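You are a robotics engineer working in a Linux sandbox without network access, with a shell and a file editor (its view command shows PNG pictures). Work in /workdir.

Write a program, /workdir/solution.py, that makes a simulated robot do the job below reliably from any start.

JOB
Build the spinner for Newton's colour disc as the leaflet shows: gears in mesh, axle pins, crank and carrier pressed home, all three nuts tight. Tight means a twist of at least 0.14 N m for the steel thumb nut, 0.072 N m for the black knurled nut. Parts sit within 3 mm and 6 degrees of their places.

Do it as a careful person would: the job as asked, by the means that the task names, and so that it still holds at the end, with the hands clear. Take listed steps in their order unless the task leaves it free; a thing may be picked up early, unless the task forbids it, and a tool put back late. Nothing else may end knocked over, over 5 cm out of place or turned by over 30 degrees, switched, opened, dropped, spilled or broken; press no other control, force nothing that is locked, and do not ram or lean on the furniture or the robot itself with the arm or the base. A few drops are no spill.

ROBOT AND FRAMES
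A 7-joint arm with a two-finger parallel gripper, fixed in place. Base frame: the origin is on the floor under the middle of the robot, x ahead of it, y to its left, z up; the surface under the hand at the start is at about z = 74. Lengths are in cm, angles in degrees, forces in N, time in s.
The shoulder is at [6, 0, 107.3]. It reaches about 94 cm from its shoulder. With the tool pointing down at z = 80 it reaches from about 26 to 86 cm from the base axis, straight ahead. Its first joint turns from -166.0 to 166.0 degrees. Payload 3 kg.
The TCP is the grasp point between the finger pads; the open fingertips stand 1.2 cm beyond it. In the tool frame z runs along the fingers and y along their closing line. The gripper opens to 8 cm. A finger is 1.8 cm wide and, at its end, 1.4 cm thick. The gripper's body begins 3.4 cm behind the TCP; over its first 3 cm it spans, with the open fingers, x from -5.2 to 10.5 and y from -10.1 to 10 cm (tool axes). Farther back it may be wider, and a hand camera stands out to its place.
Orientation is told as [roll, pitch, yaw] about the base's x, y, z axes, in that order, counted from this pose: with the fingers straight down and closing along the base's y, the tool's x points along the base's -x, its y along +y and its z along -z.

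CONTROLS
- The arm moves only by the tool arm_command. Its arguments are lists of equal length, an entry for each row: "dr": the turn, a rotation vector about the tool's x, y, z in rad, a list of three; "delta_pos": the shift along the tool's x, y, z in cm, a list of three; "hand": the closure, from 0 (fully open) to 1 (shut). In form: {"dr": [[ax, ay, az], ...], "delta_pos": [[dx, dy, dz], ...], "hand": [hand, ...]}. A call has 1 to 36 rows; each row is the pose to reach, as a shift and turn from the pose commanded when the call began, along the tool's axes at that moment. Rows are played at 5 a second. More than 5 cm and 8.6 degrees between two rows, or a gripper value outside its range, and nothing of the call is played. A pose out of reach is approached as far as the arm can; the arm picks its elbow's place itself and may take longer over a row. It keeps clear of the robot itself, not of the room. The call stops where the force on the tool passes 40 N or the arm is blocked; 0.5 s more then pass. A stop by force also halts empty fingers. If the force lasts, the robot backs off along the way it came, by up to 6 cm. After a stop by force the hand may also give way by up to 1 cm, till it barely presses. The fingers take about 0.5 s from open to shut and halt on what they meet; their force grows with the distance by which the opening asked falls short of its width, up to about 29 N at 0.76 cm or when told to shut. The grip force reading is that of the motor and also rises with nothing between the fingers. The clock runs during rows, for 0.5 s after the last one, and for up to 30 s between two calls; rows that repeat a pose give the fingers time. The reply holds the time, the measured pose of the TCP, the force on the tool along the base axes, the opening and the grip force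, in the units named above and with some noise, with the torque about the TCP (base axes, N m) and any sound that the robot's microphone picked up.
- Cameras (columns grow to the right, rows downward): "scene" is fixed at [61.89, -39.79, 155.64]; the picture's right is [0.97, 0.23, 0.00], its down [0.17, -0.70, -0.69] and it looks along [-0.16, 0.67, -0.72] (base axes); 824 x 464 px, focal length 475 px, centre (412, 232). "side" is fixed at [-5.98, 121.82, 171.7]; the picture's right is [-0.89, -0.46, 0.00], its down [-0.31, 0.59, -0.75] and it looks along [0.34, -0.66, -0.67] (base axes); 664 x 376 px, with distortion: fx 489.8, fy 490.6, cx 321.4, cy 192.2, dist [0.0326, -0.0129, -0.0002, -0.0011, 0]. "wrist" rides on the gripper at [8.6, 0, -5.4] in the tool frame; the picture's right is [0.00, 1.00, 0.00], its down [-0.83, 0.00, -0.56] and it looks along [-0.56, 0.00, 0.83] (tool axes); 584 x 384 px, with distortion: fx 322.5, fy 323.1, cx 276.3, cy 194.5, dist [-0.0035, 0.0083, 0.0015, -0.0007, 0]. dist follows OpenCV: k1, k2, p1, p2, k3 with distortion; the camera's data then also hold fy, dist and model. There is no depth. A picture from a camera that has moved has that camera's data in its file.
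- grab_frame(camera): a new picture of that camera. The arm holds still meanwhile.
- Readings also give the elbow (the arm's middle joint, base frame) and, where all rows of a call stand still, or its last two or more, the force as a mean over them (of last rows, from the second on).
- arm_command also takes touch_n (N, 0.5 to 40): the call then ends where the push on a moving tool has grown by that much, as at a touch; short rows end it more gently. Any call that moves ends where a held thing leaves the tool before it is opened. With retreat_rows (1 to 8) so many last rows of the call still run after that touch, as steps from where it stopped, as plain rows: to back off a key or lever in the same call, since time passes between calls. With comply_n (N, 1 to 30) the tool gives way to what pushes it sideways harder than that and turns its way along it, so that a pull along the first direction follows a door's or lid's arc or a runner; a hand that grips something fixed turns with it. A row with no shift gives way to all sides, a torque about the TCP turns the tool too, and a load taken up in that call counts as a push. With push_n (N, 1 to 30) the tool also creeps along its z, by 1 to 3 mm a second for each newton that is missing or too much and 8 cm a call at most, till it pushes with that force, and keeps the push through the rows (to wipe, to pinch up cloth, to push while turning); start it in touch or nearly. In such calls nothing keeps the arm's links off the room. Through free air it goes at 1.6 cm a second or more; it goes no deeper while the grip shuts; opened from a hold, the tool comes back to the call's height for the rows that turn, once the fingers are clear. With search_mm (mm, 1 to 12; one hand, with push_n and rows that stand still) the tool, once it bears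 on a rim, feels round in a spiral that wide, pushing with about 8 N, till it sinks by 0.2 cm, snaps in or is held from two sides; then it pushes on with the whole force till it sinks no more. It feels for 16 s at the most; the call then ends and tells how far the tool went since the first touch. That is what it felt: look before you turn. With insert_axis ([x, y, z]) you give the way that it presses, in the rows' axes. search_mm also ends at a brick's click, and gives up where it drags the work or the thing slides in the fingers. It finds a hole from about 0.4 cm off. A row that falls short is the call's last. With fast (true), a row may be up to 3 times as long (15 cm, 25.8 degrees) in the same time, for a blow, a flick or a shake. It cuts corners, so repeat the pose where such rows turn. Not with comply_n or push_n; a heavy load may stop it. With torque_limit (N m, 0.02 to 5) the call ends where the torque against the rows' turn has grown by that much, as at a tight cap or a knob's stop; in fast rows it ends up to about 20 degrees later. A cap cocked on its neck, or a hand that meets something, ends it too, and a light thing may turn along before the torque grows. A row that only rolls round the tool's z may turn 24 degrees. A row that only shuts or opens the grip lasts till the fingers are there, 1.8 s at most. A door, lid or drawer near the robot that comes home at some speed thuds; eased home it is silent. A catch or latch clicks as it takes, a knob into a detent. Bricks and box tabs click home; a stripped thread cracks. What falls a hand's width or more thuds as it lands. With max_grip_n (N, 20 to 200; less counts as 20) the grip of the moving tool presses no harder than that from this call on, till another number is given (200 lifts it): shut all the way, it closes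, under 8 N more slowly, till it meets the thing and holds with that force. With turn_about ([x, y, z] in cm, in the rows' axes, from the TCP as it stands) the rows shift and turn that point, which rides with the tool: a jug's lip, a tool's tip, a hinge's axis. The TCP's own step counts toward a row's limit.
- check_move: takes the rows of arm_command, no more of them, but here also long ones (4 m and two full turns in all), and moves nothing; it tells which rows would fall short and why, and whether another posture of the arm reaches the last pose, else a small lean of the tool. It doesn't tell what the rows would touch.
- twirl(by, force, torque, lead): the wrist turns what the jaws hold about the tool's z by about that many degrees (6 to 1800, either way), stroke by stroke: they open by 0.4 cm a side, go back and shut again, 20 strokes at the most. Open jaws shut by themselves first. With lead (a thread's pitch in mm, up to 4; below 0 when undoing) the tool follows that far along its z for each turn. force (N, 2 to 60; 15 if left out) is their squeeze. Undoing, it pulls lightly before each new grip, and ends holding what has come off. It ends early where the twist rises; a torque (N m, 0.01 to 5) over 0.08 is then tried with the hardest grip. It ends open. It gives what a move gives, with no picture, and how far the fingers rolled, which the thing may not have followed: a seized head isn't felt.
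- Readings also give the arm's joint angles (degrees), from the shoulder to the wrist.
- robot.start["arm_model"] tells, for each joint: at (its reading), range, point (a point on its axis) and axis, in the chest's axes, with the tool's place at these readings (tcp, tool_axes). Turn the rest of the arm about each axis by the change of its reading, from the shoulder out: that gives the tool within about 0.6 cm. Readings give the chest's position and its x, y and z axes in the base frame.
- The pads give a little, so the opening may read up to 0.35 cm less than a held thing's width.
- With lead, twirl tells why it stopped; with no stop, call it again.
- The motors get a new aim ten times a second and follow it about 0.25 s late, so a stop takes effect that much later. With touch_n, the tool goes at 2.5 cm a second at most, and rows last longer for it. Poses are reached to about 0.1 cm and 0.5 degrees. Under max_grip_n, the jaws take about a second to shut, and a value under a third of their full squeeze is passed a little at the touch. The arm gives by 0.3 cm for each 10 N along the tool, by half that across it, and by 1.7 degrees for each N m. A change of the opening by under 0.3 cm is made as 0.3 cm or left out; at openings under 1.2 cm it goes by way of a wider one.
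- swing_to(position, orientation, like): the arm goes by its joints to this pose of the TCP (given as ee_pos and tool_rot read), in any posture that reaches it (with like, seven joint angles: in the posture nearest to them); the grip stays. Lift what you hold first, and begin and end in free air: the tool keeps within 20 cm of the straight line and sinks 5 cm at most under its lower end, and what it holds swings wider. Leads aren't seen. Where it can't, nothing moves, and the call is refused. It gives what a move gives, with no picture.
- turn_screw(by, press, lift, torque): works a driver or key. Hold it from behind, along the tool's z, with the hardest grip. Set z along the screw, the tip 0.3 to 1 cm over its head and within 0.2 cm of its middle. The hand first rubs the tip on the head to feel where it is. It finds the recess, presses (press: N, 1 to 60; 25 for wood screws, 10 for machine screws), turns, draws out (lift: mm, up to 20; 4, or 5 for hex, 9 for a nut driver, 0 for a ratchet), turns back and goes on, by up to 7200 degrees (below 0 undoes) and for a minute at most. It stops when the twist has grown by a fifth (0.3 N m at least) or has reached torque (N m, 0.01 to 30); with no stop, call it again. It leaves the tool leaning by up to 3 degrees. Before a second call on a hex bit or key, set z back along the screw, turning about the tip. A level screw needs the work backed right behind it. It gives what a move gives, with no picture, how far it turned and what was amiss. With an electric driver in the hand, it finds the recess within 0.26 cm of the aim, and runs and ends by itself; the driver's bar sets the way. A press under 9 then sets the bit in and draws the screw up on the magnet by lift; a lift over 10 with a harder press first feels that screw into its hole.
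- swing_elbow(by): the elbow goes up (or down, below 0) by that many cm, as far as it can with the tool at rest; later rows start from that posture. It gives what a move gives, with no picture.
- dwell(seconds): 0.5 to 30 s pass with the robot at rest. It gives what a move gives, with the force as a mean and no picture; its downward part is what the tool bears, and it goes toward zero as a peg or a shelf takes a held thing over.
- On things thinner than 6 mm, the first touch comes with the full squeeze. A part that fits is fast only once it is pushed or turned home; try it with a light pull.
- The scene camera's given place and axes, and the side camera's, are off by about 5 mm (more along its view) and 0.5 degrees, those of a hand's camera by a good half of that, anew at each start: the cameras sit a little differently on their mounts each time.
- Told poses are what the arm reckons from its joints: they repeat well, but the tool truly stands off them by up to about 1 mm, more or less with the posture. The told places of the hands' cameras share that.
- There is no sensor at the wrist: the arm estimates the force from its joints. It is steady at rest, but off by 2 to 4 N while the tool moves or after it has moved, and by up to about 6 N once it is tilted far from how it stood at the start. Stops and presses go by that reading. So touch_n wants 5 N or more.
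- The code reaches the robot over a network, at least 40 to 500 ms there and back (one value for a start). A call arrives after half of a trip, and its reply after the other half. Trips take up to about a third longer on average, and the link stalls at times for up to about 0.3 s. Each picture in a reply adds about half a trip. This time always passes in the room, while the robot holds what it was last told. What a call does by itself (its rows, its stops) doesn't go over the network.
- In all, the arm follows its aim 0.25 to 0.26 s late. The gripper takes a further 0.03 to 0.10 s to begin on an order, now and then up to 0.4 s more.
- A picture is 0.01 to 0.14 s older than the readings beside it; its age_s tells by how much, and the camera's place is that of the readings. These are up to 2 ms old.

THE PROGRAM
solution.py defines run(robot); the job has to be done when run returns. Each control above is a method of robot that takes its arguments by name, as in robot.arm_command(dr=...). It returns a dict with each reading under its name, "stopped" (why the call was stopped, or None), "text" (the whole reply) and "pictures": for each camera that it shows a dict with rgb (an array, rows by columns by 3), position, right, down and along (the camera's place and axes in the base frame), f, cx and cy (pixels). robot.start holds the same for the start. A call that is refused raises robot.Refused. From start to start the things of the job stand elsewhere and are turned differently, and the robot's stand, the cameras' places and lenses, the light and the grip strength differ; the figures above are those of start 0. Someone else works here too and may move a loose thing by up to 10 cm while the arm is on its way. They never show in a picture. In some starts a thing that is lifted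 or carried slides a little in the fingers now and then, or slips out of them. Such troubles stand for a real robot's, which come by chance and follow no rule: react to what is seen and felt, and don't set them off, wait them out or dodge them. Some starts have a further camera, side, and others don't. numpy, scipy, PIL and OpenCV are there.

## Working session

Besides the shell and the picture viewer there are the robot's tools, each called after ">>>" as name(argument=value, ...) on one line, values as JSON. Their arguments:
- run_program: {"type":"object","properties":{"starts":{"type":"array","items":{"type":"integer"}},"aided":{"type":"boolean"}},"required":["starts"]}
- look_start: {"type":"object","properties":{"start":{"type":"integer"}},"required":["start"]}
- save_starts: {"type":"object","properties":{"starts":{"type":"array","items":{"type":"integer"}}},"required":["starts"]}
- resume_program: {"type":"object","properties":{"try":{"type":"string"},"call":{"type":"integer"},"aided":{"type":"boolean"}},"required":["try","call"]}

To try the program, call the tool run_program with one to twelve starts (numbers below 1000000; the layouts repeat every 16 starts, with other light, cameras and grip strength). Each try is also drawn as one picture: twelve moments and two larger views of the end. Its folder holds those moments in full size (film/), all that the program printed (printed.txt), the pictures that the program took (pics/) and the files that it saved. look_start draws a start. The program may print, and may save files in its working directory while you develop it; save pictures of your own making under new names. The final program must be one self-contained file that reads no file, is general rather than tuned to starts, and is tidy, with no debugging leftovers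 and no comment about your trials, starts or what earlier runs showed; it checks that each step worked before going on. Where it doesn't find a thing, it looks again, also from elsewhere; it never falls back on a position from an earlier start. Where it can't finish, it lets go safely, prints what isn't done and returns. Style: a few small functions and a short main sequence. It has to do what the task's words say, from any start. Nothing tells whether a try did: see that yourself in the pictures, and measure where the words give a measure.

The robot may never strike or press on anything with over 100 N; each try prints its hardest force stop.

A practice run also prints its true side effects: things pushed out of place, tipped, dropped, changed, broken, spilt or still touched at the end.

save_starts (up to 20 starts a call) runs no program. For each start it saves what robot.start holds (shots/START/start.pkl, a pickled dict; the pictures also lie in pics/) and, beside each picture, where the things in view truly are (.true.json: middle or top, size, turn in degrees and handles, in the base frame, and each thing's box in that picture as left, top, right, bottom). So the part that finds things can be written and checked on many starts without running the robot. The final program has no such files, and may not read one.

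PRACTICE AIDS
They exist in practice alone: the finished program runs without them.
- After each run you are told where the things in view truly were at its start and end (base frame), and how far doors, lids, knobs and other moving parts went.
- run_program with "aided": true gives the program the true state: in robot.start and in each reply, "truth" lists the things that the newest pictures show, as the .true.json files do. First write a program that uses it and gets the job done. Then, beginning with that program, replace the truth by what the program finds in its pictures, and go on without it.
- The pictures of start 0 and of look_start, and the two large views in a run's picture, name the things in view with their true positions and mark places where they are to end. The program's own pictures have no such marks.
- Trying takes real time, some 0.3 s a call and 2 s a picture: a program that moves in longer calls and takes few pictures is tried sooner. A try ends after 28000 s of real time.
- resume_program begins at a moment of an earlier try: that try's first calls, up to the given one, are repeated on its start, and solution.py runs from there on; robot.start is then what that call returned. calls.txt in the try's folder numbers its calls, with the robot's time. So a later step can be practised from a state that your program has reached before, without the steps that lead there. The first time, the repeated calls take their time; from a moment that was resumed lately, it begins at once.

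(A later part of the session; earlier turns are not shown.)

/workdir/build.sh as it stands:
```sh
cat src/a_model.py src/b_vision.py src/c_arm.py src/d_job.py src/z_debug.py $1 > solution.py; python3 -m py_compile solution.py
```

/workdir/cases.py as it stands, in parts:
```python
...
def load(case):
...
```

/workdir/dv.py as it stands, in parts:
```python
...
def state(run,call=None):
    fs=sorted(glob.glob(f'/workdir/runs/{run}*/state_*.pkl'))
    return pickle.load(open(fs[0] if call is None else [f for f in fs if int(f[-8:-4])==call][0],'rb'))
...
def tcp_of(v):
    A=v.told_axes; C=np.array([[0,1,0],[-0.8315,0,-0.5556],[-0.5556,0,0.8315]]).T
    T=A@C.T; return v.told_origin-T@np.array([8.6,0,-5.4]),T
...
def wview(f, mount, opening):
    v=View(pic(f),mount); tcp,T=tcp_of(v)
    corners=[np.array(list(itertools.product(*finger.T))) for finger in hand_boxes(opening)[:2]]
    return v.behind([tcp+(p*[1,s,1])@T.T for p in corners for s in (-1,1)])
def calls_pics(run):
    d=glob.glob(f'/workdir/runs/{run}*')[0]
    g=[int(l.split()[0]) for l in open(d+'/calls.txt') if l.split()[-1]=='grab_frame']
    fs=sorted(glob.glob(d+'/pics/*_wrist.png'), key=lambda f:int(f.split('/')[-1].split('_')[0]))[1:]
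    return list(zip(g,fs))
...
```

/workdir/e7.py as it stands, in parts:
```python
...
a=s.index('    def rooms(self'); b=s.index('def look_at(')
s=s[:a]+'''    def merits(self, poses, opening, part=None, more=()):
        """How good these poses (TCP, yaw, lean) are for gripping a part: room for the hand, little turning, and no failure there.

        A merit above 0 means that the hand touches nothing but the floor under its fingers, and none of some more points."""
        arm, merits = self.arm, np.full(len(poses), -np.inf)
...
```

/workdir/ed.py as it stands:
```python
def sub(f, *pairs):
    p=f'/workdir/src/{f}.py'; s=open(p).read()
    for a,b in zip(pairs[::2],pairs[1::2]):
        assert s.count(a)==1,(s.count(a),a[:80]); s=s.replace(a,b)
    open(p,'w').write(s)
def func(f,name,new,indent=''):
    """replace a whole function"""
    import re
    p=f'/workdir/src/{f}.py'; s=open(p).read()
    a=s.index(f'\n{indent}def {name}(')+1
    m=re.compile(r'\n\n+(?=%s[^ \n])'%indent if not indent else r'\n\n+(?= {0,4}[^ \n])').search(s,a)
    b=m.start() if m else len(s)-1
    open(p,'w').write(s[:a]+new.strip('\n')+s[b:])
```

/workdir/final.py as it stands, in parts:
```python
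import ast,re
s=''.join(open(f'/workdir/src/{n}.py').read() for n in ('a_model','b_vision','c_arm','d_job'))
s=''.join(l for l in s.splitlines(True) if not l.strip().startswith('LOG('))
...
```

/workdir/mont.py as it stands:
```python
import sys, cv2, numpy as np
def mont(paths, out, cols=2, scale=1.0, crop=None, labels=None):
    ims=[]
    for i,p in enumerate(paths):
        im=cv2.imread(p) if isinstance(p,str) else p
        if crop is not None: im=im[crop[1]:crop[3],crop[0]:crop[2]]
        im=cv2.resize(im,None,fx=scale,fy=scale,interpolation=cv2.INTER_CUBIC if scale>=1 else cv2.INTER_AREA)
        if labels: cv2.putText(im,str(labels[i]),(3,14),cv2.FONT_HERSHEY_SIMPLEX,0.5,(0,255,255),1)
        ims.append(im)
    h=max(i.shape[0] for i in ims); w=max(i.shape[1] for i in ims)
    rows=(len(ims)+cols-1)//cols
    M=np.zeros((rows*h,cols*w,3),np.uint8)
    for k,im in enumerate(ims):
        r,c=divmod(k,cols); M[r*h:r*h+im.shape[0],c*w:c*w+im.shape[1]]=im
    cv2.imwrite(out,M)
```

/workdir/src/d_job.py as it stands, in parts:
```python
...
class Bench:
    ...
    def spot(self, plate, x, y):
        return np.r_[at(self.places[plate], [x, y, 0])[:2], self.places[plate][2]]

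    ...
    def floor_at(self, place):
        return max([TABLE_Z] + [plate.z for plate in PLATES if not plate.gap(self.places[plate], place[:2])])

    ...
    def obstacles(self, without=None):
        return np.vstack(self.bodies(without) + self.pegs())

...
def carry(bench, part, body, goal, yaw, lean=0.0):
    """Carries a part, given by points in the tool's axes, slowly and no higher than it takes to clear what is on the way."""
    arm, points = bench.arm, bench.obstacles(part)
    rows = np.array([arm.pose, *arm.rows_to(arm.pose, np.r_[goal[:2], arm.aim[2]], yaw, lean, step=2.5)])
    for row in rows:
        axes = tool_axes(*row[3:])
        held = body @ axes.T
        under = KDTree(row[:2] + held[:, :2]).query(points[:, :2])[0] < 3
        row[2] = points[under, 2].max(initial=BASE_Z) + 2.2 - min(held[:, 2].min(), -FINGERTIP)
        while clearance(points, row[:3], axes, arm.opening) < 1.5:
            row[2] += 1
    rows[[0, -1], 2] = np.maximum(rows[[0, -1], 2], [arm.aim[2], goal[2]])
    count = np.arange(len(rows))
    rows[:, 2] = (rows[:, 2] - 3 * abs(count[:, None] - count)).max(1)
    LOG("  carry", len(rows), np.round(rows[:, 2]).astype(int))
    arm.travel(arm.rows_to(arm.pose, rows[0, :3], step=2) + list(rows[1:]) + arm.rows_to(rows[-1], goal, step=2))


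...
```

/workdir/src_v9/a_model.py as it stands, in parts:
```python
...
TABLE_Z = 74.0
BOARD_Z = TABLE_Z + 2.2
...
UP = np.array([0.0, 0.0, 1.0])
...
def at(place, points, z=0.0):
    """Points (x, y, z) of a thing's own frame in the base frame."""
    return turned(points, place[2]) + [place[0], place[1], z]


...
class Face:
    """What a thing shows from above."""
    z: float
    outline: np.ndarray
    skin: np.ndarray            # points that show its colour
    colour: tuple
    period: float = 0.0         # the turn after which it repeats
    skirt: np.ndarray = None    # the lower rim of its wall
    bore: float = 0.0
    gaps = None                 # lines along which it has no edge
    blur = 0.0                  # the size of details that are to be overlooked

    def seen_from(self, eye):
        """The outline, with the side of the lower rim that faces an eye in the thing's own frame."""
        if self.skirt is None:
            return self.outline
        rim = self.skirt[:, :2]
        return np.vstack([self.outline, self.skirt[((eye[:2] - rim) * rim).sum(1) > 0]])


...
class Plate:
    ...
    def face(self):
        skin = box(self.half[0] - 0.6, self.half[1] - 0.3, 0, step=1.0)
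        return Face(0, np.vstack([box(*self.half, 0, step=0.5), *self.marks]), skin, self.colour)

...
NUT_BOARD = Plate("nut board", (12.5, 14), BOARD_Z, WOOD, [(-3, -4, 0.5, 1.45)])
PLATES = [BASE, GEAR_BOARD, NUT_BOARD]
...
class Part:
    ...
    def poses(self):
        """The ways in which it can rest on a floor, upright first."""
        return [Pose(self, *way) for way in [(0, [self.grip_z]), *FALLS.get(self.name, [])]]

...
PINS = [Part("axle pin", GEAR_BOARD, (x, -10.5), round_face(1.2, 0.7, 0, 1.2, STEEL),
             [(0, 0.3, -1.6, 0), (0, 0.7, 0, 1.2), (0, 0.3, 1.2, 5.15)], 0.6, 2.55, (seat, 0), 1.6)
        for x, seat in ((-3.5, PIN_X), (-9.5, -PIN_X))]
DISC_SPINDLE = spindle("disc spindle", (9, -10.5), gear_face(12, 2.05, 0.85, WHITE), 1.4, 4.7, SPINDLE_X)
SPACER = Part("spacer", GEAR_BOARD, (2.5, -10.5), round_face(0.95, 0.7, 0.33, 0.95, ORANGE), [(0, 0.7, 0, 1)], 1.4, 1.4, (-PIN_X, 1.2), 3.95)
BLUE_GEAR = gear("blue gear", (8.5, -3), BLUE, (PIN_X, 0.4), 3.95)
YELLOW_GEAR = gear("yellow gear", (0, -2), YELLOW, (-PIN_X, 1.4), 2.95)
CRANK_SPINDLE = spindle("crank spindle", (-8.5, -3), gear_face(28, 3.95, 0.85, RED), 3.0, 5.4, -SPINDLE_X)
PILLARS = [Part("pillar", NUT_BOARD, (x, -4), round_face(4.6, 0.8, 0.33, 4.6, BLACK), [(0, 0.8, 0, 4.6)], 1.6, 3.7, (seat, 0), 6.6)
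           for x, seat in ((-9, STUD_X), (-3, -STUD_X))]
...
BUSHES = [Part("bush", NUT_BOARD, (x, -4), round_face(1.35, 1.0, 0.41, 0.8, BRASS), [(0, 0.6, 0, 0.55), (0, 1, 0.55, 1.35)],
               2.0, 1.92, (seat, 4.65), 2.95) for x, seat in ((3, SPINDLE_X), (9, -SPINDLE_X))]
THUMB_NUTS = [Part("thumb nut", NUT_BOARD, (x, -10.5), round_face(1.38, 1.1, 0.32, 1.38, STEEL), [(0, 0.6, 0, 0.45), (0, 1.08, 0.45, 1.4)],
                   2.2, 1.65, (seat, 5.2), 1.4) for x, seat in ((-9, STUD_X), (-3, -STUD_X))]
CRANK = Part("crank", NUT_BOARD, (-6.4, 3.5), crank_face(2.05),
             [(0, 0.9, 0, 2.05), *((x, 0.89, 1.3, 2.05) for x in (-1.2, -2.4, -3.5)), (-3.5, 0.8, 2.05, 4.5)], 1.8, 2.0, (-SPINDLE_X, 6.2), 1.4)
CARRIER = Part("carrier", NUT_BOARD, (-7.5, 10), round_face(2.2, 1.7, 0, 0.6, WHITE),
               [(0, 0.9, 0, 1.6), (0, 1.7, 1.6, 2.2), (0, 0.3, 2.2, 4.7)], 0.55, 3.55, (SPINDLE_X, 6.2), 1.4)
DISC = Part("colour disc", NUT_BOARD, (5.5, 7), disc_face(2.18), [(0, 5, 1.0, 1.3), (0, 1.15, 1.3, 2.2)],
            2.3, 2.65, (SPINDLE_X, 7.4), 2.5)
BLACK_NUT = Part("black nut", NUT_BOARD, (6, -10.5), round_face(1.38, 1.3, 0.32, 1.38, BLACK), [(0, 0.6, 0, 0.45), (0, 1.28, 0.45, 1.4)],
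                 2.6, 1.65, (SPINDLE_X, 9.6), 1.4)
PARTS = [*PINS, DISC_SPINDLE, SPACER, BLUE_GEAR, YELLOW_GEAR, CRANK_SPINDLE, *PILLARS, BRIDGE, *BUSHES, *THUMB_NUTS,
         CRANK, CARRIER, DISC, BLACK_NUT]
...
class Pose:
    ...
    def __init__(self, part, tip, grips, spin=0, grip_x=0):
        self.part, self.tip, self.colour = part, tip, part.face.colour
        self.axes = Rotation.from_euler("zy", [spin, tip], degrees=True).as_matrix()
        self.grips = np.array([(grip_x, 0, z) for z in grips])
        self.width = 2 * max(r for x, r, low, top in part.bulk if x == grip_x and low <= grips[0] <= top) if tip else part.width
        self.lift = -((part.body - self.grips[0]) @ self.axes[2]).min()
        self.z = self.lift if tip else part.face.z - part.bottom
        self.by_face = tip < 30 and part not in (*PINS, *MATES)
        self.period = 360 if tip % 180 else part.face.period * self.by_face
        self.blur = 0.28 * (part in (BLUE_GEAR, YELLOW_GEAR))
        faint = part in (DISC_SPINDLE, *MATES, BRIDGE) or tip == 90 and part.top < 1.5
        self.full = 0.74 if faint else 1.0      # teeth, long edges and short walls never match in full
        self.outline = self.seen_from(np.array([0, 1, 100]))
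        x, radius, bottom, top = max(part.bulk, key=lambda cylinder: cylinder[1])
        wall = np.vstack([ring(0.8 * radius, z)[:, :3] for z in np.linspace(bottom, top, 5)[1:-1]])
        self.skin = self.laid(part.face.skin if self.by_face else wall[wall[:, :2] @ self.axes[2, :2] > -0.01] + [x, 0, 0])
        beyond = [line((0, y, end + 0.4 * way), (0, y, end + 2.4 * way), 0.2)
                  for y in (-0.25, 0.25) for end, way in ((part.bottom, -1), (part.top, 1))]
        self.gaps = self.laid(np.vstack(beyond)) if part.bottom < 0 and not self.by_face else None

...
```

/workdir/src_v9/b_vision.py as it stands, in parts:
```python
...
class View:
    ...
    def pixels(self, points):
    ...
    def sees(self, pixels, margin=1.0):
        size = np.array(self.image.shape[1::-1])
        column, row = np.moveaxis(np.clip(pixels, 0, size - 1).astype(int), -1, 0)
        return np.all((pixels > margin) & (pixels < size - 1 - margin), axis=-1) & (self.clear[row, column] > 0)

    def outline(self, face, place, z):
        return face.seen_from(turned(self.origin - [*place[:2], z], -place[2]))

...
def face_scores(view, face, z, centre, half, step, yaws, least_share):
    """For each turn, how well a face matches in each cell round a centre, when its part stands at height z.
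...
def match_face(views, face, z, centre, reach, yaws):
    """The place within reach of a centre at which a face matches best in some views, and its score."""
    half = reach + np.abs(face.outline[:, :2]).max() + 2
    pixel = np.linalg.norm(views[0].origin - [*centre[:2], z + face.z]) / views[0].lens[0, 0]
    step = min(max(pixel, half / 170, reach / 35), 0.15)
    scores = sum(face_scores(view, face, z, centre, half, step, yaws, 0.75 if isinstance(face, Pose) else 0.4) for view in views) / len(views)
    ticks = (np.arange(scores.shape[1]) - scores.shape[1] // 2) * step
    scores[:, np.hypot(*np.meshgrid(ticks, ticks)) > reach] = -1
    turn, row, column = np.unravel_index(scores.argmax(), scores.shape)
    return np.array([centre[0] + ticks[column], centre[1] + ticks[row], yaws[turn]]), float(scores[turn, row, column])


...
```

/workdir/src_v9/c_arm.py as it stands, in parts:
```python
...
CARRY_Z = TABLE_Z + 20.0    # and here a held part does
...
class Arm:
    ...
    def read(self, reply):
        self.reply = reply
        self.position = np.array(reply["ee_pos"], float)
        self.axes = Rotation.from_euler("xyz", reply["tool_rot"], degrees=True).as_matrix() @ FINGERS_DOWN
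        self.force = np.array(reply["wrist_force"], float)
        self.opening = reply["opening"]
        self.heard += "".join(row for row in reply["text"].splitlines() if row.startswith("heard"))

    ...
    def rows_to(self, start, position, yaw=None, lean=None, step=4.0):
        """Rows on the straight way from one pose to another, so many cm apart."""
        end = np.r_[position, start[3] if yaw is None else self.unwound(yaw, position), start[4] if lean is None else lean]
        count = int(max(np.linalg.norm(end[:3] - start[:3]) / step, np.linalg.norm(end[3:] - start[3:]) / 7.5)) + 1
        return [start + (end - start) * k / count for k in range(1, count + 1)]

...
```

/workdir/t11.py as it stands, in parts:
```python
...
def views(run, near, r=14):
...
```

```bash
cd /workdir && python3 - <<'EOF'
import cv2,numpy as np
d='runs/028_start124/'
ims=[cv2.resize(cv2.imread(d+f),(584,384)) for f in ('film/05_200s.png','pics/060_wrist.png','pics/082_wrist.png','pics/085_wrist.png')]
cv2.imwrite('v/a.png',np.vstack([np.hstack(ims[:2]),np.hstack(ims[2:])]))
EOF
grep -h -A1 "left the tool" runs/0*/log.txt | grep -v "^--" | cut -c1-200 | tail -40
```

```text
  MISHAP the arm was stopped on its way: stopped in row 5: the held thing left the tool; the commanded pose is now the measured one [16.01 60.16 91.73] 0.0 #777 t=3270.0 stops so far: 8, the hardest a
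  SEARCH disc spindle [16.01 60.16] 0 74.0 [ 4.81 64.33  6.  ] 0.27
  MISHAP the arm was stopped on its way: stopped in row 15: the held thing left the tool; the commanded pose is now the measured one [72.84 20.57 85.12] 0.0 #925 t=3727.3 heard: thud | stops so far: 8
  SEARCH pillar [72.84 20.57] 0 76.45 [72.54 20.77  0.  ] 0.82
  MISHAP the part could not be lifted: stopped in row 4: the held thing left the tool; the commanded pose is now the measured one [55.78 20.02 82.07] 0.0 #291 t=567.5 stop 4: the held thing left the t
== pillar #294 t=570.8
  MISHAP the arm was stopped on its way: stopped in row 5: the held thing left the tool; the commanded pose is now the measured one [50.34 25.11 83.89] 0.0 #353 t=697.1 stop 5: the held thing left the
== pillar #356 t=700.8
  MISHAP the arm was stopped on its way: stopped in row 4: the held thing left the tool; the commanded pose is now the measured one [26.32 53.81 87.54] 0.0 #910 t=2993.1 stops so far: 2, the hardest a
== bush #913 t=2996.8
  MISHAP the arm was stopped on its way: stopped in row 19: the held thing left the tool; the commanded pose is now the measured one [38.05 41.78 81.86] 0.0 #560 t=1550.6 stops so far: 3, the hardest 
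  SEARCH crank [38.05 41.78] 0 74.0 [30.36 46.37 67.5 ] 0.57
  MISHAP the part could not be lifted: stopped in row 4: the held thing left the tool; the commanded pose is now the measured one [40.52 69.27 80.01] 0.0 #314 t=747.9 stop 4: the held thing left the t
== bridge #317 t=751.8
  DROPPED at [41.89 40.2  92.64] 17 of 21 #279 t=737.2 stop 10: the held thing left the tool [meas]
  MISHAP the arm was stopped on its way: dropped on purpose [27.24 54.4  87.33] 0.0 #280 t=738.5 
  MISHAP the arm was stopped on its way: stopped in row 4: the held thing left the tool; the commanded pose is now the measured one [ 2.48 64.51 82.98] 0.0 #109 t=281.1 stop 4: the held thing left the
== axle pin #112 t=285.4
  DROPPED at [53.7  29.78 80.58] 7 of 14 #297 t=561.5 stop 1: the held thing left the tool [meas]
  MISHAP the arm was stopped on its way: dropped on purpose [55.73 12.89 80.54] 0.0 #298 t=562.5 
  MISHAP the arm was stopped on its way: stopped in row 7: the held thing left the tool; the commanded pose is now the measured one [54.14 25.78 80.51] 0.0 #316 t=613.9 stop 7: the held thing left the
== thumb nut #319 t=618.4
  MISHAP the part could not be lifted: stopped in row 4: the held thing left the tool; the commanded pose is now the measured one [65.66  8.34 82.07] 0.0 #289 t=669.1 stop 4: the held thing left the t
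== pillar #292 t=672.4
  MISHAP the arm was stopped on its way: stopped in row 5: the held thing left the tool; the commanded pose is now the measured one [50.74 41.38 81.23] 0.0 #131 t=413.4 stop 5: the held thing left the
== axle pin #134 t=417.4
  MISHAP the arm was stopped on its way: stopped in row 5: the held thing left the tool; the commanded pose is now the measured one [24.8  70.76 82.23] 0.0 #182 t=386.9 stop 5: the held thing left the
== yellow gear #185 t=390.7
  MISHAP the arm was stopped on its way: stopped in row 8: the held thing left the tool; the commanded pose is now the measured one [23.71 64.2  87.18] 0.0 #266 t=558.5 stops so far: 1, the hardest at
== crank spindle #269 t=562.8
  MISHAP the arm was stopped on its way: stopped in row 15: the held thing left the tool; the commanded pose is now the measured one [12.03 66.49 83.94] 0.0 #342 t=805.1 stops so far: 1, the hardest a
== crank spindle #345 t=809.0
  search [ 0.8 -0.6  0.7] #57 t=167.2 went: [0.59, 0.17, -1.32] | stop 4: the held thing left the tool [meas]
  MISHAP the part does not enter [29.59 54.91 83.94] 0.0 #62 t=172.1 
  MISHAP the arm was stopped on its way: stopped in row 17: the held thing left the tool; the commanded pose is now the measured one [55.95 40.57 83.66] 0.0 #187 t=504.9 heard: thud | stop 17: the hel
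== spacer #190 t=508.4
  MISHAP the arm was stopped on its way: stopped in row 24: the held thing left the tool; the commanded pose is now the measured one [25.88 59.99 81.56] 0.0 #429 t=1201.1 stop 24: the held thing left 
Traceback (most recent call last):
== yellow gear #147 t=233.3
```

View /workdir/v/a.png

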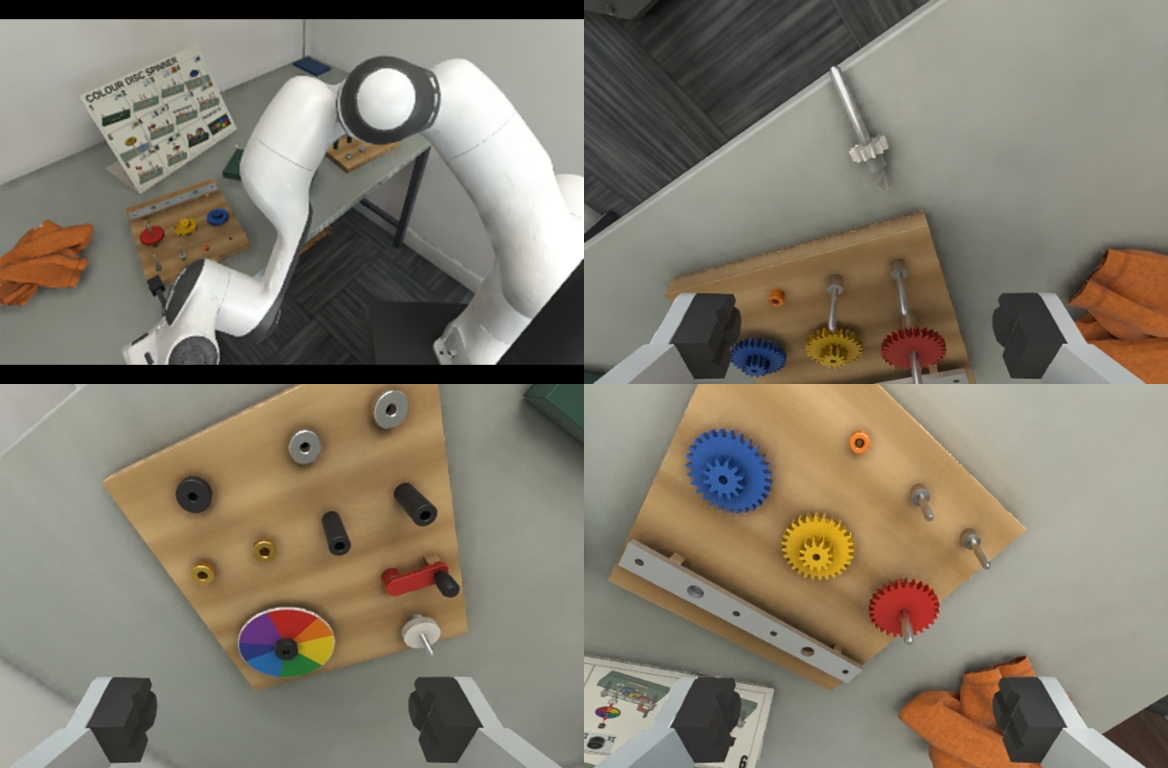

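```bash
cd /workdir && for d in runs/02[0-6]_start*; do n=${d##*start}; l=$((n%16)); if [ $l = 11 -o $l = 12 -o $l = 15 ]; then echo "$d L$l: $(sed '/== axle pin/q' $d/log.txt | grep -E 'scoop|MISHAP|DROPPED' | sed -E 's/ +/ /g; s/the arm was stopped on its way: stopped in//; s/; the commanded pose is now the measured one//; s/\[[^]]*\] ([0-9.]+) of/\1 of/; s/#[0-9]+ t=.*//' | cut -c1-75 | head -5 | tr '\n' '|')"; fi; done; grep -l "on the floor" runs/*/printed.txt | head
```

```text
runs/020_start59 L11:  scoop 0.67 of 0.8 yaw 70 lean 0 | scoop 0.67 of 0.8 yaw 84 lean 45 |
runs/020_start60 L12:  scoop 0.7 of 0.8 yaw 127 lean 0 | scoop 0.66 of 0.8 yaw 97 lean 45 |
runs/020_start63 L15:  scoop 0.7 of 0.8 yaw -32 lean 0 | scoop 0.62 of 0.8 yaw 92 lean 45 |
runs/021_start75 L11:  scoop 0.64 of 0.8 yaw 72 lean 0 | scoop 0.64 of 0.8 yaw 85 lean 45 |
runs/021_start79 L15:  scoop 0.7 of 0.8 yaw -30 lean 0 | scoop 0.67 of 0.8 yaw 98 lean 45 | MISHAP the part does not enter [29.16 54.5 84.17] 0.7 |
runs/025_start91 L11:  scoop 0.67 of 0.8 yaw 70 lean 0 | scoop 2.83 of 0.8 yaw 176 lean 45 | MISHAP the fingers missed their hold [59.03 34.79 83.69] 2.83 | scoop 2.83 of 0.8 yaw 175 lean 45 | MISHAP the fingers missed their hold [59.1 34.81 83.62] 2.83 |
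runs/025_start92 L12:  scoop 0.66 of 0.8 yaw 129 lean 45 |
runs/025_start95 L15:  scoop 0.65 of 0.8 yaw 149 lean 45 | MISHAP the part does not enter [29.59 54.91 83.94] 0.0 | scoop 0.67 of 0.8 yaw 28 lean 0 | scoop 0.65 of 0.8 yaw 92 lean 45 |
runs/026_start107 L11:  scoop 0.64 of 0.8 yaw 70 lean 0 | scoop 0.68 of 0.8 yaw 172 lean 45 |
runs/026_start108 L12:  scoop 0.65 of 0.8 yaw 129 lean 45 |
runs/026_start111 L15:  scoop 0.67 of 0.8 yaw 149 lean 45 | scoop 0.7 of 0.8 yaw 37 lean 0 | scoop 0.7 of 0.8 yaw 96 lean 45 |
```

```bash
cd /workdir && cat > t32.py <<'EOF'
from dv import *
import dv,time,re,os
P_={0:(26.9,42.3),2:(12.0,65.1),8:(32.7,57.3),9:(37.5,42.2)}
def mf(views, face, z, centre, reach, yaws, cap):
    half = reach + np.abs(face.outline[:, :2]).max() + 2
    pixel = np.linalg.norm(views[0].origin - [*centre[:2], z + face.z]) / views[0].lens[0, 0]
    step = min(max(pixel, half / 170, reach / 35), cap)
    scores = sum(face_scores(view, face, z, centre, half, step, yaws, 0.75) for view in views) / len(views)
    ticks = (np.arange(scores.shape[1]) - scores.shape[1] // 2) * step
    scores[:, np.hypot(*np.meshgrid(ticks, ticks)) > reach] = -1
    return scores.max(0),ticks
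pose=DISC_SPINDLE.poses[0]
for d in sorted(glob.glob('runs/02[0-8]_start*')):
    n=int(d.split('start')[-1]); run=d[5:]
    if n%16 not in P_: continue
    p=np.r_[P_[n%16],77.7]
    m=state(run)['arm']['mount'] if glob.glob(d+'/state_*') else np.zeros(6)
    out=[]
    for c,f in calls_pics(run):
        if not 28<=c<=60: continue
        v=wview(f,m,8.0); tcp,T=tcp_of(v); spot=tcp-4*T[:,0]
        if abs(tcp[2]-CARRY_Z)>0.5 or np.linalg.norm((spot-p)[:2])>13.5 or not v.sees(v.pixels([p]),15)[0]: continue
        row=f'#{c} d{np.linalg.norm((spot-p)[:2]):.0f}:'
        for cap in (0.15,0.09,0.07):
            t=time.time(); S,ticks=mf([v],pose,74,spot,14,np.arange(0,30,7.5),cap); X,Y=np.meshgrid(spot[0]+ticks,spot[1]+ticks); r=np.hypot(X-p[0],Y-p[1])
            row+=f' {S[r<0.7].max()/.74:.2f}/{S[r>3].max()/.74:.2f}'
        out.append(row)
        if len(out)==2: break
    print(run,n%16,' | '.join(out),f'{time.time()-t:.2f}s')
EOF
python3 t32.py
```

```text
020_start48 0 #30 d5: 0.05/0.19 0.54/0.17 0.60/0.18 | #32 d7: -0.04/0.40 0.44/0.34 0.53/0.31 0.39s
020_start50 2 #30 d9: 0.07/0.36 0.48/0.33 0.52/0.34 | #46 d11: 0.00/0.38 0.43/0.34 0.42/0.31 0.28s
020_start56 8 #30 d4: 0.03/0.35 0.46/0.30 0.59/0.24 | #32 d13: 0.09/0.34 0.42/0.30 0.49/0.26 0.31s
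020_start57 9 #30 d8: 0.12/0.26 0.62/0.21 0.64/0.20 0.55s
021_start64 0 #30 d5: 0.04/0.22 0.55/0.23 0.54/0.22 | #52 d11: 0.34/0.31 0.62/0.28 0.63/0.28 0.41s
022_start0 0  0.41s
023_start0 0  0.41s
024_start0 0  0.41s
025_start80 0 #32 d4: 0.13/0.26 0.60/0.25 0.61/0.23 | #34 d7: 0.05/0.38 0.57/0.34 0.64/0.33 0.33s
025_start82 2 #32 d9: 0.09/0.35 0.61/0.34 0.58/0.34 0.41s
025_start88 8 #32 d4: 0.10/0.33 0.54/0.29 0.62/0.26 | #34 d13: 0.05/0.34 0.53/0.28 0.60/0.27 0.32sTraceback (most recent call last):
  File "/workdir/t32.py", line 17, in <module>
    m=state(run)['arm']['mount'] if glob.glob(d+'/state_*') else np.zeros(6)
      ~~~~~^^^^^
  File "/workdir/dv.py", line 14, in state
    return pickle.load(open(fs[0] if call is None else [f for f in fs if int(f[-8:-4])==call][0],'rb'))
           ~~~~~~~~~~~^^^^^^^^^^^^^^^^^^^^^^^^^^^^^^^^^^^^^^^^^^^^^^^^^^^^^^^^^^^^^^^^^^^^^^^^^^^^^^^^^
EOFError: Ran out of input
```

```bash
cd /workdir && cat > t33.py <<'EOF'
exec(open('t32.py').read().split('pose=DISC')[0])
for run in ('028_start120','028_start124'):
    st=pickle.load(open(f'v/rp_{run}.pkl','rb')); places=dict(zip(PLATES,st['places'])); cp=dict(calls_pics(run))
    for part in (PINS[0],SPACER,BLUE_GEAR,YELLOW_GEAR,CRANK_SPINDLE,PILLARS[0],BUSHES[0],THUMB_NUTS[1],CARRIER,DISC,BLACK_NUT,CRANK):
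        v=wview(cp[22 if part.board is NUT_BOARD else 24],st['mount'],8.0); pose=part.poses[0]
        p=at(places[part.board],[*part.home,0],BOARD_Z); spot=p+[3,2,0]
        if not v.sees(v.pixels([p+part.face.z*UP]),5)[0]: continue
        row=f'{part.name:14s}'
        for cap in (0.15,0.1,0.07):
            t=time.time(); S,ticks=mf([v],pose,BOARD_Z+part.bottom+0.25,spot,14,np.arange(0,pose.period or 1,7.5),cap); X,Y=np.meshgrid(spot[0]+ticks,spot[1]+ticks); r=np.hypot(X-p[0],Y-p[1])
            far=np.all([np.hypot(X-q[0],Y-q[1])>3.5 for q in [at(places[o.board],[*o.home,0]) for o in PARTS]],axis=0)
            row+=f' {S[r<0.9].max()/pose.full:.2f}/{S[far].max()/pose.full:.2f}'
        print(row,f'{time.time()-t:.2f}s')
EOF
python3 t33.py
```

```text
axle pin       0.23/0.20 0.26/0.17 0.26/0.15 0.21s
spacer         0.88/0.31 0.85/0.21 0.83/0.16 0.15s
blue gear      1.00/0.09 0.91/0.07 0.79/0.06 0.20s
yellow gear    0.95/0.21 0.85/0.16 0.71/0.13 0.25s
crank spindle  0.53/0.17 0.40/0.15 0.30/0.14 0.26s
pillar         0.55/0.33 0.59/0.34 0.63/0.35 0.17s
bush           0.83/0.37 0.83/0.36 0.78/0.34 0.16s
thumb nut      0.84/0.15 0.85/0.12 0.85/0.12 0.15s
carrier        0.82/0.18 0.82/0.16 0.80/0.14 0.16s
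colour disc    0.77/0.08 0.77/0.08 0.79/0.07 0.21s
black nut      0.87/0.09 0.88/0.08 0.84/0.08 0.15s
crank          0.71/0.48 0.70/0.46 0.71/0.45 5.23s
blue gear      0.00/1.01 0.00/0.91 0.00/0.79 0.23s
yellow gear    0.13/0.99 0.10/0.88 0.07/0.74 0.25s
crank spindle  0.01/0.15 0.00/0.15 0.00/0.14 0.22s
pillar         0.64/0.36 0.65/0.33 0.67/0.30 0.20s
bush           0.86/0.38 0.83/0.36 0.78/0.34 0.19s
thumb nut      0.86/0.16 0.86/0.12 0.84/0.12 0.18s
carrier        0.86/0.17 0.85/0.16 0.84/0.14 0.17s
colour disc    0.77/0.07 0.80/0.07 0.78/0.06 0.24s
black nut      0.84/0.09 0.84/0.09 0.82/0.08 0.17s
crank          0.64/0.43 0.65/0.42 0.64/0.46 5.25s
```

```bash
cd /workdir && python3 - <<'EOF'
from ed import *
sub('a_model','''    blur = 0.0                  # the size of details that are to be overlooked
''','''    blur = 0.0                  # the size of details that are to be overlooked
    grain = 0.15                # the largest cells in which its own details still show
''','''        self.blur = 0.28 * (part in (BLUE_GEAR, YELLOW_GEAR))
''','''        self.blur = 0.28 * (part in (BLUE_GEAR, YELLOW_GEAR))
        self.grain = 0.07 if self.by_face and part is DISC_SPINDLE else Face.grain
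''')
sub('b_vision','reach / 35), 0.15)','reach / 35), face.grain)')
EOF
python3 replay.py 028_start120 34 2>&1 | cut -c1-200 | tail -4
grep -h -B3 -A6 "bush is not home" runs/02[0-6]*/log.txt | cut -c1-170 | head -60
```

```text
[#30 039]     gear board [ 0.02 -0.01 -0.1 ] 0.66 of 0.63
  at home? 0.024767044931650162
[#32 041]   SEARCH disc spindle [35.89 60.04] 0 74.0 [32.81 57.17 15.  ] 0.5657442518182703
[#34 044 OFF 17.3] END Stop()
  bush press [ 0.17  0.16 -0.12] [-9.1 -5.5 23.7] #377 t=919.7 
    base [-0.01 -0.01 -0.01] 0.97 of 0.27
  seated [-0.    0.03] rise 0.30 score 0.55
  MISHAP the bush is not home [67.2  40.38 92.17] 7.97 #383 t=926.5 
== bush #386 t=931.0
  grip 1.87 [-1.9  0.5  0.2] hold([0.04 0.04],1.92,-180.0)
  lower [-0.04 -0.01  0.3 ] [-2.2  0.   0.3] #390 t=938.6 stop 3: touch
  search [-2.4 -1.   1.9] #391 t=950.4 went: [-0.15, -0.17, -0.16] | stop 4: it sank and bears again, or is held from two sides [meas]
  lower [-0.18 -0.13  0.16] [-2.8 -0.5  0. ] #392 t=952.0 stop 3: touch
  bush press [-0.15 -0.1   0.12] [-8.7 -4.4 23.9] #394 t=956.4 
--
  bush press [-0.11  0.16 -0.15] [-2.6 -9.2 25. ] #260 t=450.0 
    base [-0.02 -0.03 -0.02] 0.86 of 0.27
  seated [0.   0.01] rise 0.42 score 0.53
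  MISHAP the bush is not home [39.9  55.3  91.82] 7.96 #265 t=455.1 
== bush #268 t=458.4
  grip 1.8 [ 1.   0.2 -1.1] hold([0.   0.07],1.91,-330.0)
  lower [-0.03 -0.01  0.42] [ 1.7 -0.2 -0.5] #273 t=466.8 stop 3: touch
  search [ 3.   0.8 -0.9] #274 t=475.7 went: [-0.12, -0.32, -0.15] | stop 4: it sank and bears again, or is held from two sides [meas]
  lower [-0.07 -0.22  0.27] [ 2.5  0.4 -1.1] #275 t=476.9 stop 3: touch
  bush press [-0.05 -0.11 -0.02] [-2.3 -6.1 24.5] #277 t=481.1 
--
  bush press [ 0.17  0.27 -0.17] [-6.4 -6.8 25.3] #277 t=514.2 
    base [-0.03 -0.04 -0.04] 0.93 of 0.27
  seated [0.   0.16] rise 0.34 score 0.55
  MISHAP the bush is not home [56.05 42.48 91.87] 7.99 #282 t=520.2 
== bush #285 t=524.1
  grip 1.85 [-0.4 -0.9  0.2] hold([-0.06  0.07],1.89,-60.0)
  lower [-0.01  0.05  0.34] [-1.1  0.3  0.5] #293 t=536.9 stop 3: touch
  search [-0.1  0.5 -0.3] #294 t=545.2 went: [0.09, -0.18, -0.09] | stop 4: it sank and bears again, or is held from two sides [meas]
  lower [ 0.13 -0.12  0.24] [ 0.2 -0.5 -0.1] #295 t=546.6 stop 3: touch
  bush press [ 0.2  -0.04  0.02] [-6.2 -3.6 25.3] #297 t=551.0 
```

```bash
cd /workdir && sed -n 793,925p src/d_job.py
```

```text
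def present(bench, part):
    """Brings a part to just over its seat; gives the TCP's place when it is home."""
    if not bench.hold:
        bring_near(bench, BASE, [(-STUD_X, 0), (STUD_X, 0)])
        pick(bench, part)
    arm, hold = bench.arm, bench.hold
    for _ in range(3):
        seat, z = bench.seat_of(part)
        yaws = [seat[2] - hold.turn] if part is CRANK and arm.turns_to(seat[2] - hold.turn, seat) else grip_yaws(part, seat[2])
        yaw = bench.best_yaw(np.r_[seat[:2], z + hold.below], yaws, part.width + 1.2, part)
        axes, origin = hold.frame
        carry(bench, part, part.body @ axes.T + origin, np.r_[seat[:2], CARRY_Z], yaw)
        view = arm.look()
        seen = check_hold(bench, view)
        if track(bench, BASE, open_view(bench, BASE, view)):
            break
        seek_plate(bench, BASE)
    else:
        raise Mishap("the base is not seen well enough")
    seat, z = bench.seat_of(part)
    if part in MATES or part is BRIDGE:
        yaw += wrap(seat[2] + bench.mesh * (part in MATES) - yaw - hold.turn, part.face.period)
    goal = np.r_[seat[:2] - turned(hold.offset, yaw), z + hold.below]
    arm.hop(goal + (part.travel + 2.5) * UP, yaw)
    if arm.move(goal + (part.travel + (0.4 if seen else 1.0)) * UP, step=0.5, touch_n=8):
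        arm.settle()
    return goal


def grip_anew(bench, part):
    """Grips a part that is on its seat but not home; gives the TCP's place when it is home."""
    (seat, z), rise = bench.seat_of(part), bench.fitted[part]
    if part is CRANK:
        seat[2] += crank_turn(bench)
    grasp(bench, part, seat, z + rise)
    return np.r_[bench.arm.aim[:2], z + bench.hold.below]


# ---------------------------------------------------------------- joining; each way tells whether the part was felt to go home

def press(arm, force):
    """Presses down, and gives way to what pushes the hand aside."""
    arm.push(force, [arm.pose + np.r_[arm.force[:2] * GIVE * (arm.force[2] > 10), 0, 0, 0]] * 7)


def wiggle(arm, angle):
    arm.push(6, [arm.pose + [0, 0, 0, angle * np.sin(a), 0] for a in np.linspace(0, 2 * np.pi, 17)])
    LOG("  wiggle", arm.force, SAID(arm))


def slide_on(arm, part, goal):
    """Lowers a held part onto its seat, feeling for the way where it catches."""
    gap = enter(arm, goal, part.travel)
    for attempt in range(4):
        if gap < 0.3:
            break
        if part in MATES and gap < 1.2 or part is BRIDGE and attempt % 2:
            wiggle(arm, 1.5 if part is BRIDGE else 7)
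        elif not feel_round(arm):
            arm.move(goal + (gap + 0.1) * UP, step=0.3)
        gap = lower(arm, goal)
    if part in BUSHES:
        press(arm, 12)
        press(arm, 25)
        gap = arm.position[2] - goal[2]
        LOG("  bush press", arm.position - goal, arm.force, SAID(arm))
    return abs(gap) < 0.3 and arm.holds(part.width)


def press_on(arm, part, goal):
    """Enters a held part into a tight fit and presses it until it snaps home."""
    enter(arm, goal, part.travel)
    for force in (15, 25, 30, 30, 30, 30):
        press(arm, force)
        LOG("  press", force, arm.position - goal, arm.force, SAID(arm))
        if "snap" in arm.heard:
            return True
    return False


def screw_on(arm, part, goal):
    """Screws a thumb nut down until it has twice in a row withstood more than the twist that it needs."""
    enter(arm, goal, part.travel)
    tight = 0
    for _ in range(7):
        why = arm.twirl(by=1800, force=25, torque=0.22, lead=1.0)
        LOG("  twirl", arm.position - goal, arm.force, SAID(arm))
        tight = tight + 1 if "rose to the torque" in why else 0
        if tight == 2 or "nothing" in why:
            break
        arm.move(np.r_[arm.aim[:2], max(arm.aim[2], goal[2])])
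    return tight == 2


def wind_back(arm, part, spot, force):
    """Lets go of a nut, rolls the hand back for a full stroke, grips the nut anew and bears down on it."""
    arm.ease()
    arm.grip(part.width + 0.8)
    arm.move(spot)
    arm.roll(arm.bearing(spot) + WRIST_TURNS[1] - 12 - arm.yaw)
    arm.settle(0.06)
    arm.grip(0)
    if not arm.holds(part.width):
        raise Mishap("the nut has left its stud")
    arm.push(force, [arm.pose] * 4)


def screw_on_spindle(arm, part, goal):
    """Screws the black nut down and tightens it. The spindle would turn along, so the hand brakes it by bearing on the nut."""
    enter(arm, goal, part.travel)
    spot = np.r_[arm.aim[:2], goal[2] + 0.1]
    for _ in range(10):
        wind_back(arm, part, spot, 10)
        arm.roll(-264, push_n=10)
        LOG("  stroke", arm.position - goal, arm.force, SAID(arm))
    for aside in (0.3, 0.4, 0.5):
        wind_back(arm, part, spot, 30)
        arm.push(30, [arm.pose + np.r_[aside * heading(arm.bearing(spot)), 0, 0]] * 4)
        arm.roll(-90, step=4, push_n=30, torque_limit=0.4)
        LOG("  loaded", arm.position - goal, arm.force, arm.reply["wrist_torque"], SAID(arm))
        held = [not arm.roll(-18, step=3, push_n=30, torque_limit=0.12) for _ in range(4)]
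        LOG("  held", held, arm.force, arm.heard)
        arm.move(np.r_[spot[:2], arm.aim[2]], step=0.2)
        if sum(held) >= 3:
            return True
    return False


JOINS = {**dict.fromkeys([*PINS, CRANK, CARRIER], press_on), **dict.fromkeys(THUMB_NUTS, screw_on), BLACK_NUT: screw_on_spindle}


# ---------------------------------------------------------------- the steps of the job
```

```bash
cd /workdir && python3 - <<'EOF'
from ed import *
sub('d_job','''    """Carries a part, given by points in the tool's axes, slowly and no higher than it takes to clear what is on the way."""
    arm, points = bench.arm, bench.obstacles(part)
    rows = np.array([arm.pose, *arm.rows_to(arm.pose, np.r_[goal[:2], arm.aim[2]], yaw, lean, step=2.5)])
''','''    """Carries a part, given by points in the tool's axes, slowly and no higher than it takes to clear what is on the way.

    From the bare table it first goes over the nearest plate, and so away from the table's edge."""
    arm, points, rows = bench.arm, bench.obstacles(part), [bench.arm.pose]
    if bench.floor_at(arm.aim) == TABLE_Z:
        tops = np.vstack([at(bench.places[plate], 0.9 * plate.top, arm.aim[2]) for plate in PLATES])
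        rows += arm.rows_to(arm.pose, min(tops, key=lambda top: np.linalg.norm(top - arm.aim)), step=2.5)
    rows = np.array(rows + arm.rows_to(rows[-1], np.r_[goal[:2], arm.aim[2]], yaw, lean, step=2.5))
''')
EOF
cat x10.py; sh build.sh; timeout 500 python3 mock.py 3 | tail -3; python3 replay.py 028_start124 60 2>&1 | tail -7 | cut -c1-200
```

```text
_play = Arm.play
def play_drop(self, rows, **o):
    f = getattr(self, "drop_in", None)
    if f is None or o or not (rows[-1][2] > CARRY_Z - 0.1 and len(rows) > 3): return _play(self, rows, **o)
    self.drop_in, n = None, int(f * (len(rows) - 1.5))
    total, rows = len(rows), (list(rows) + [rows[-1]] * 3)[:n + 3]
    self.call(self.robot.arm_command, dr=[Rotation.from_matrix(self.aim_axes.T @ tool_axes(*row[3:])).as_rotvec().tolist() for row in rows],
              delta_pos=[((row[:3] - self.aim) @ self.aim_axes).tolist() for row in rows], hand=[1.0] * n + [1 - (self.opening + 0.9) / 8] * (len(rows) - n))
    heard = SAID(self); self.aim_here(); _play(self, [self.pose]); self.opening = 0.0
    LOG("  DROPPED at", rows[n][:3], n, "of", total, heard)
    self.reply["stopped"] = "dropped on purpose"
    return False
Arm.play = play_drop
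_pick = pick
def pick(bench, part):
    _pick(bench, part)
    arm, hold = bench.arm, bench.hold
    f = bench.__dict__.setdefault("plan", {}).pop(PARTS.index(part), None)
    arm.drop_in = f if f is None or f < 1 else None
    if f is not None and f >= 1:
        seat, z = bench.seat_of(part)
        if part is BRIDGE:
            spots = [bench.spot(BASE, 0, side * 8.0) for side in (-1, 1)]
            spot = max(spots, key=lambda s: min(p.gap(bench.places[p], at(s, line((-12, 0, 0), (12, 0, 0))[:, :3])[:, :2]) for p in PLATES[1:]) - 10 * (arm.distance(s) > REACH - 1))
            tcp = np.r_[spot[:2], BASE_Z + 3.2]
        else:
            tcp = np.r_[bench.spot(BASE, part.seat[0] - np.sign(part.seat[0]) * 2.4, 0)[:2], BASE_Z + 8.2 + hold.below - part.bottom]
        yaw = bench.best_yaw(tcp, seat[2] + np.array([0, 180]), part.width + 1.2, part)
        axes, origin = hold.frame
        carry(bench, part, part.body @ axes.T + origin, np.r_[tcp[:2], CARRY_Z], yaw)
        arm.move(tcp if part is BRIDGE or part in (CARRIER, CRANK) else tcp - 2.2 * UP, step=0.5, touch_n=7)
        arm.grip(arm.opening + 1.0); arm.move(np.r_[arm.aim[:2], CARRY_Z]); arm.grip(0); arm.opening = 0.0
        LOG("  DROPPED special at", tcp)
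        raise Mishap("dropped on purpose")
_assemble = assemble
def assemble(bench):
    rng = np.random.default_rng(int(abs(sum(bench.robot.start["pictures"]["scene"]["position"])) * 1000) + int(1000 * abs(bench.arm.mount[0])))
    first = rng.choice([0, 0, 7, 7, 10])
    bench.plan = {k: round(float(rng.random() ** 1.5), 2) for k in range(18) if k >= first and rng.random() < (0.5 if k in (10, 12, 13, 14, 15, 17) else 0.15)}
    bench.plan[int(rng.choice([9, 9, 9, 11, 13, 14, 15]))] = 1
    LOG("PLAN", bench.plan)
    _assemble(bench)
_search = search
def search(bench, part):
    n = bench.__dict__.setdefault("searched", {}); n[part.name] = n.get(part.name, 0) + 1
    if n[part.name] > 5 or bench.arm.reply["time_s"] > 5000: raise Trouble("dev limit")
    return _search(bench, part)
All parts are fitted and the three nuts are tight.
robot s 981 pics 89 cpu 30
[#44 060] [#46 062] [#48 065]     examine [  9.65  65.7  217.5 ] | 0: +0.00 0.19 | 100: +0.00 0.52 
  way up 24.215917964915587 130.66927715359031 True
  scoop [-0.  0.  0.] 0.75 of 0.8 yaw 129 lean 45 
  carry 27 [81 81 82 85 85 85 88 88 88 89 87 87 87 88 89 89 89 90 87 86 87 87 87 87 87 87 87]
  set down True [31.39 55.14 82.14] yaw 46 lean -55 0.75 [25.18]
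  lower [-0.   0.  -0.5] [0. 0. 0.] 
END Stop()
```

```bash
cd /workdir && rm -rf src_v9 && cp -r src src_v9 && sh build.sh x10.py && timeout 550 python3 mock.py 3 2>&1 | tail -4
```

```text
At 1982 s: the bush does not stay upright.
At 2329 s: the bush does not stay upright.
Not done: dev limit. Still to fit: bush, thumb nut, thumb nut, crank, carrier, colour disc, black nut
robot s 2340 pics 216 cpu 276
```

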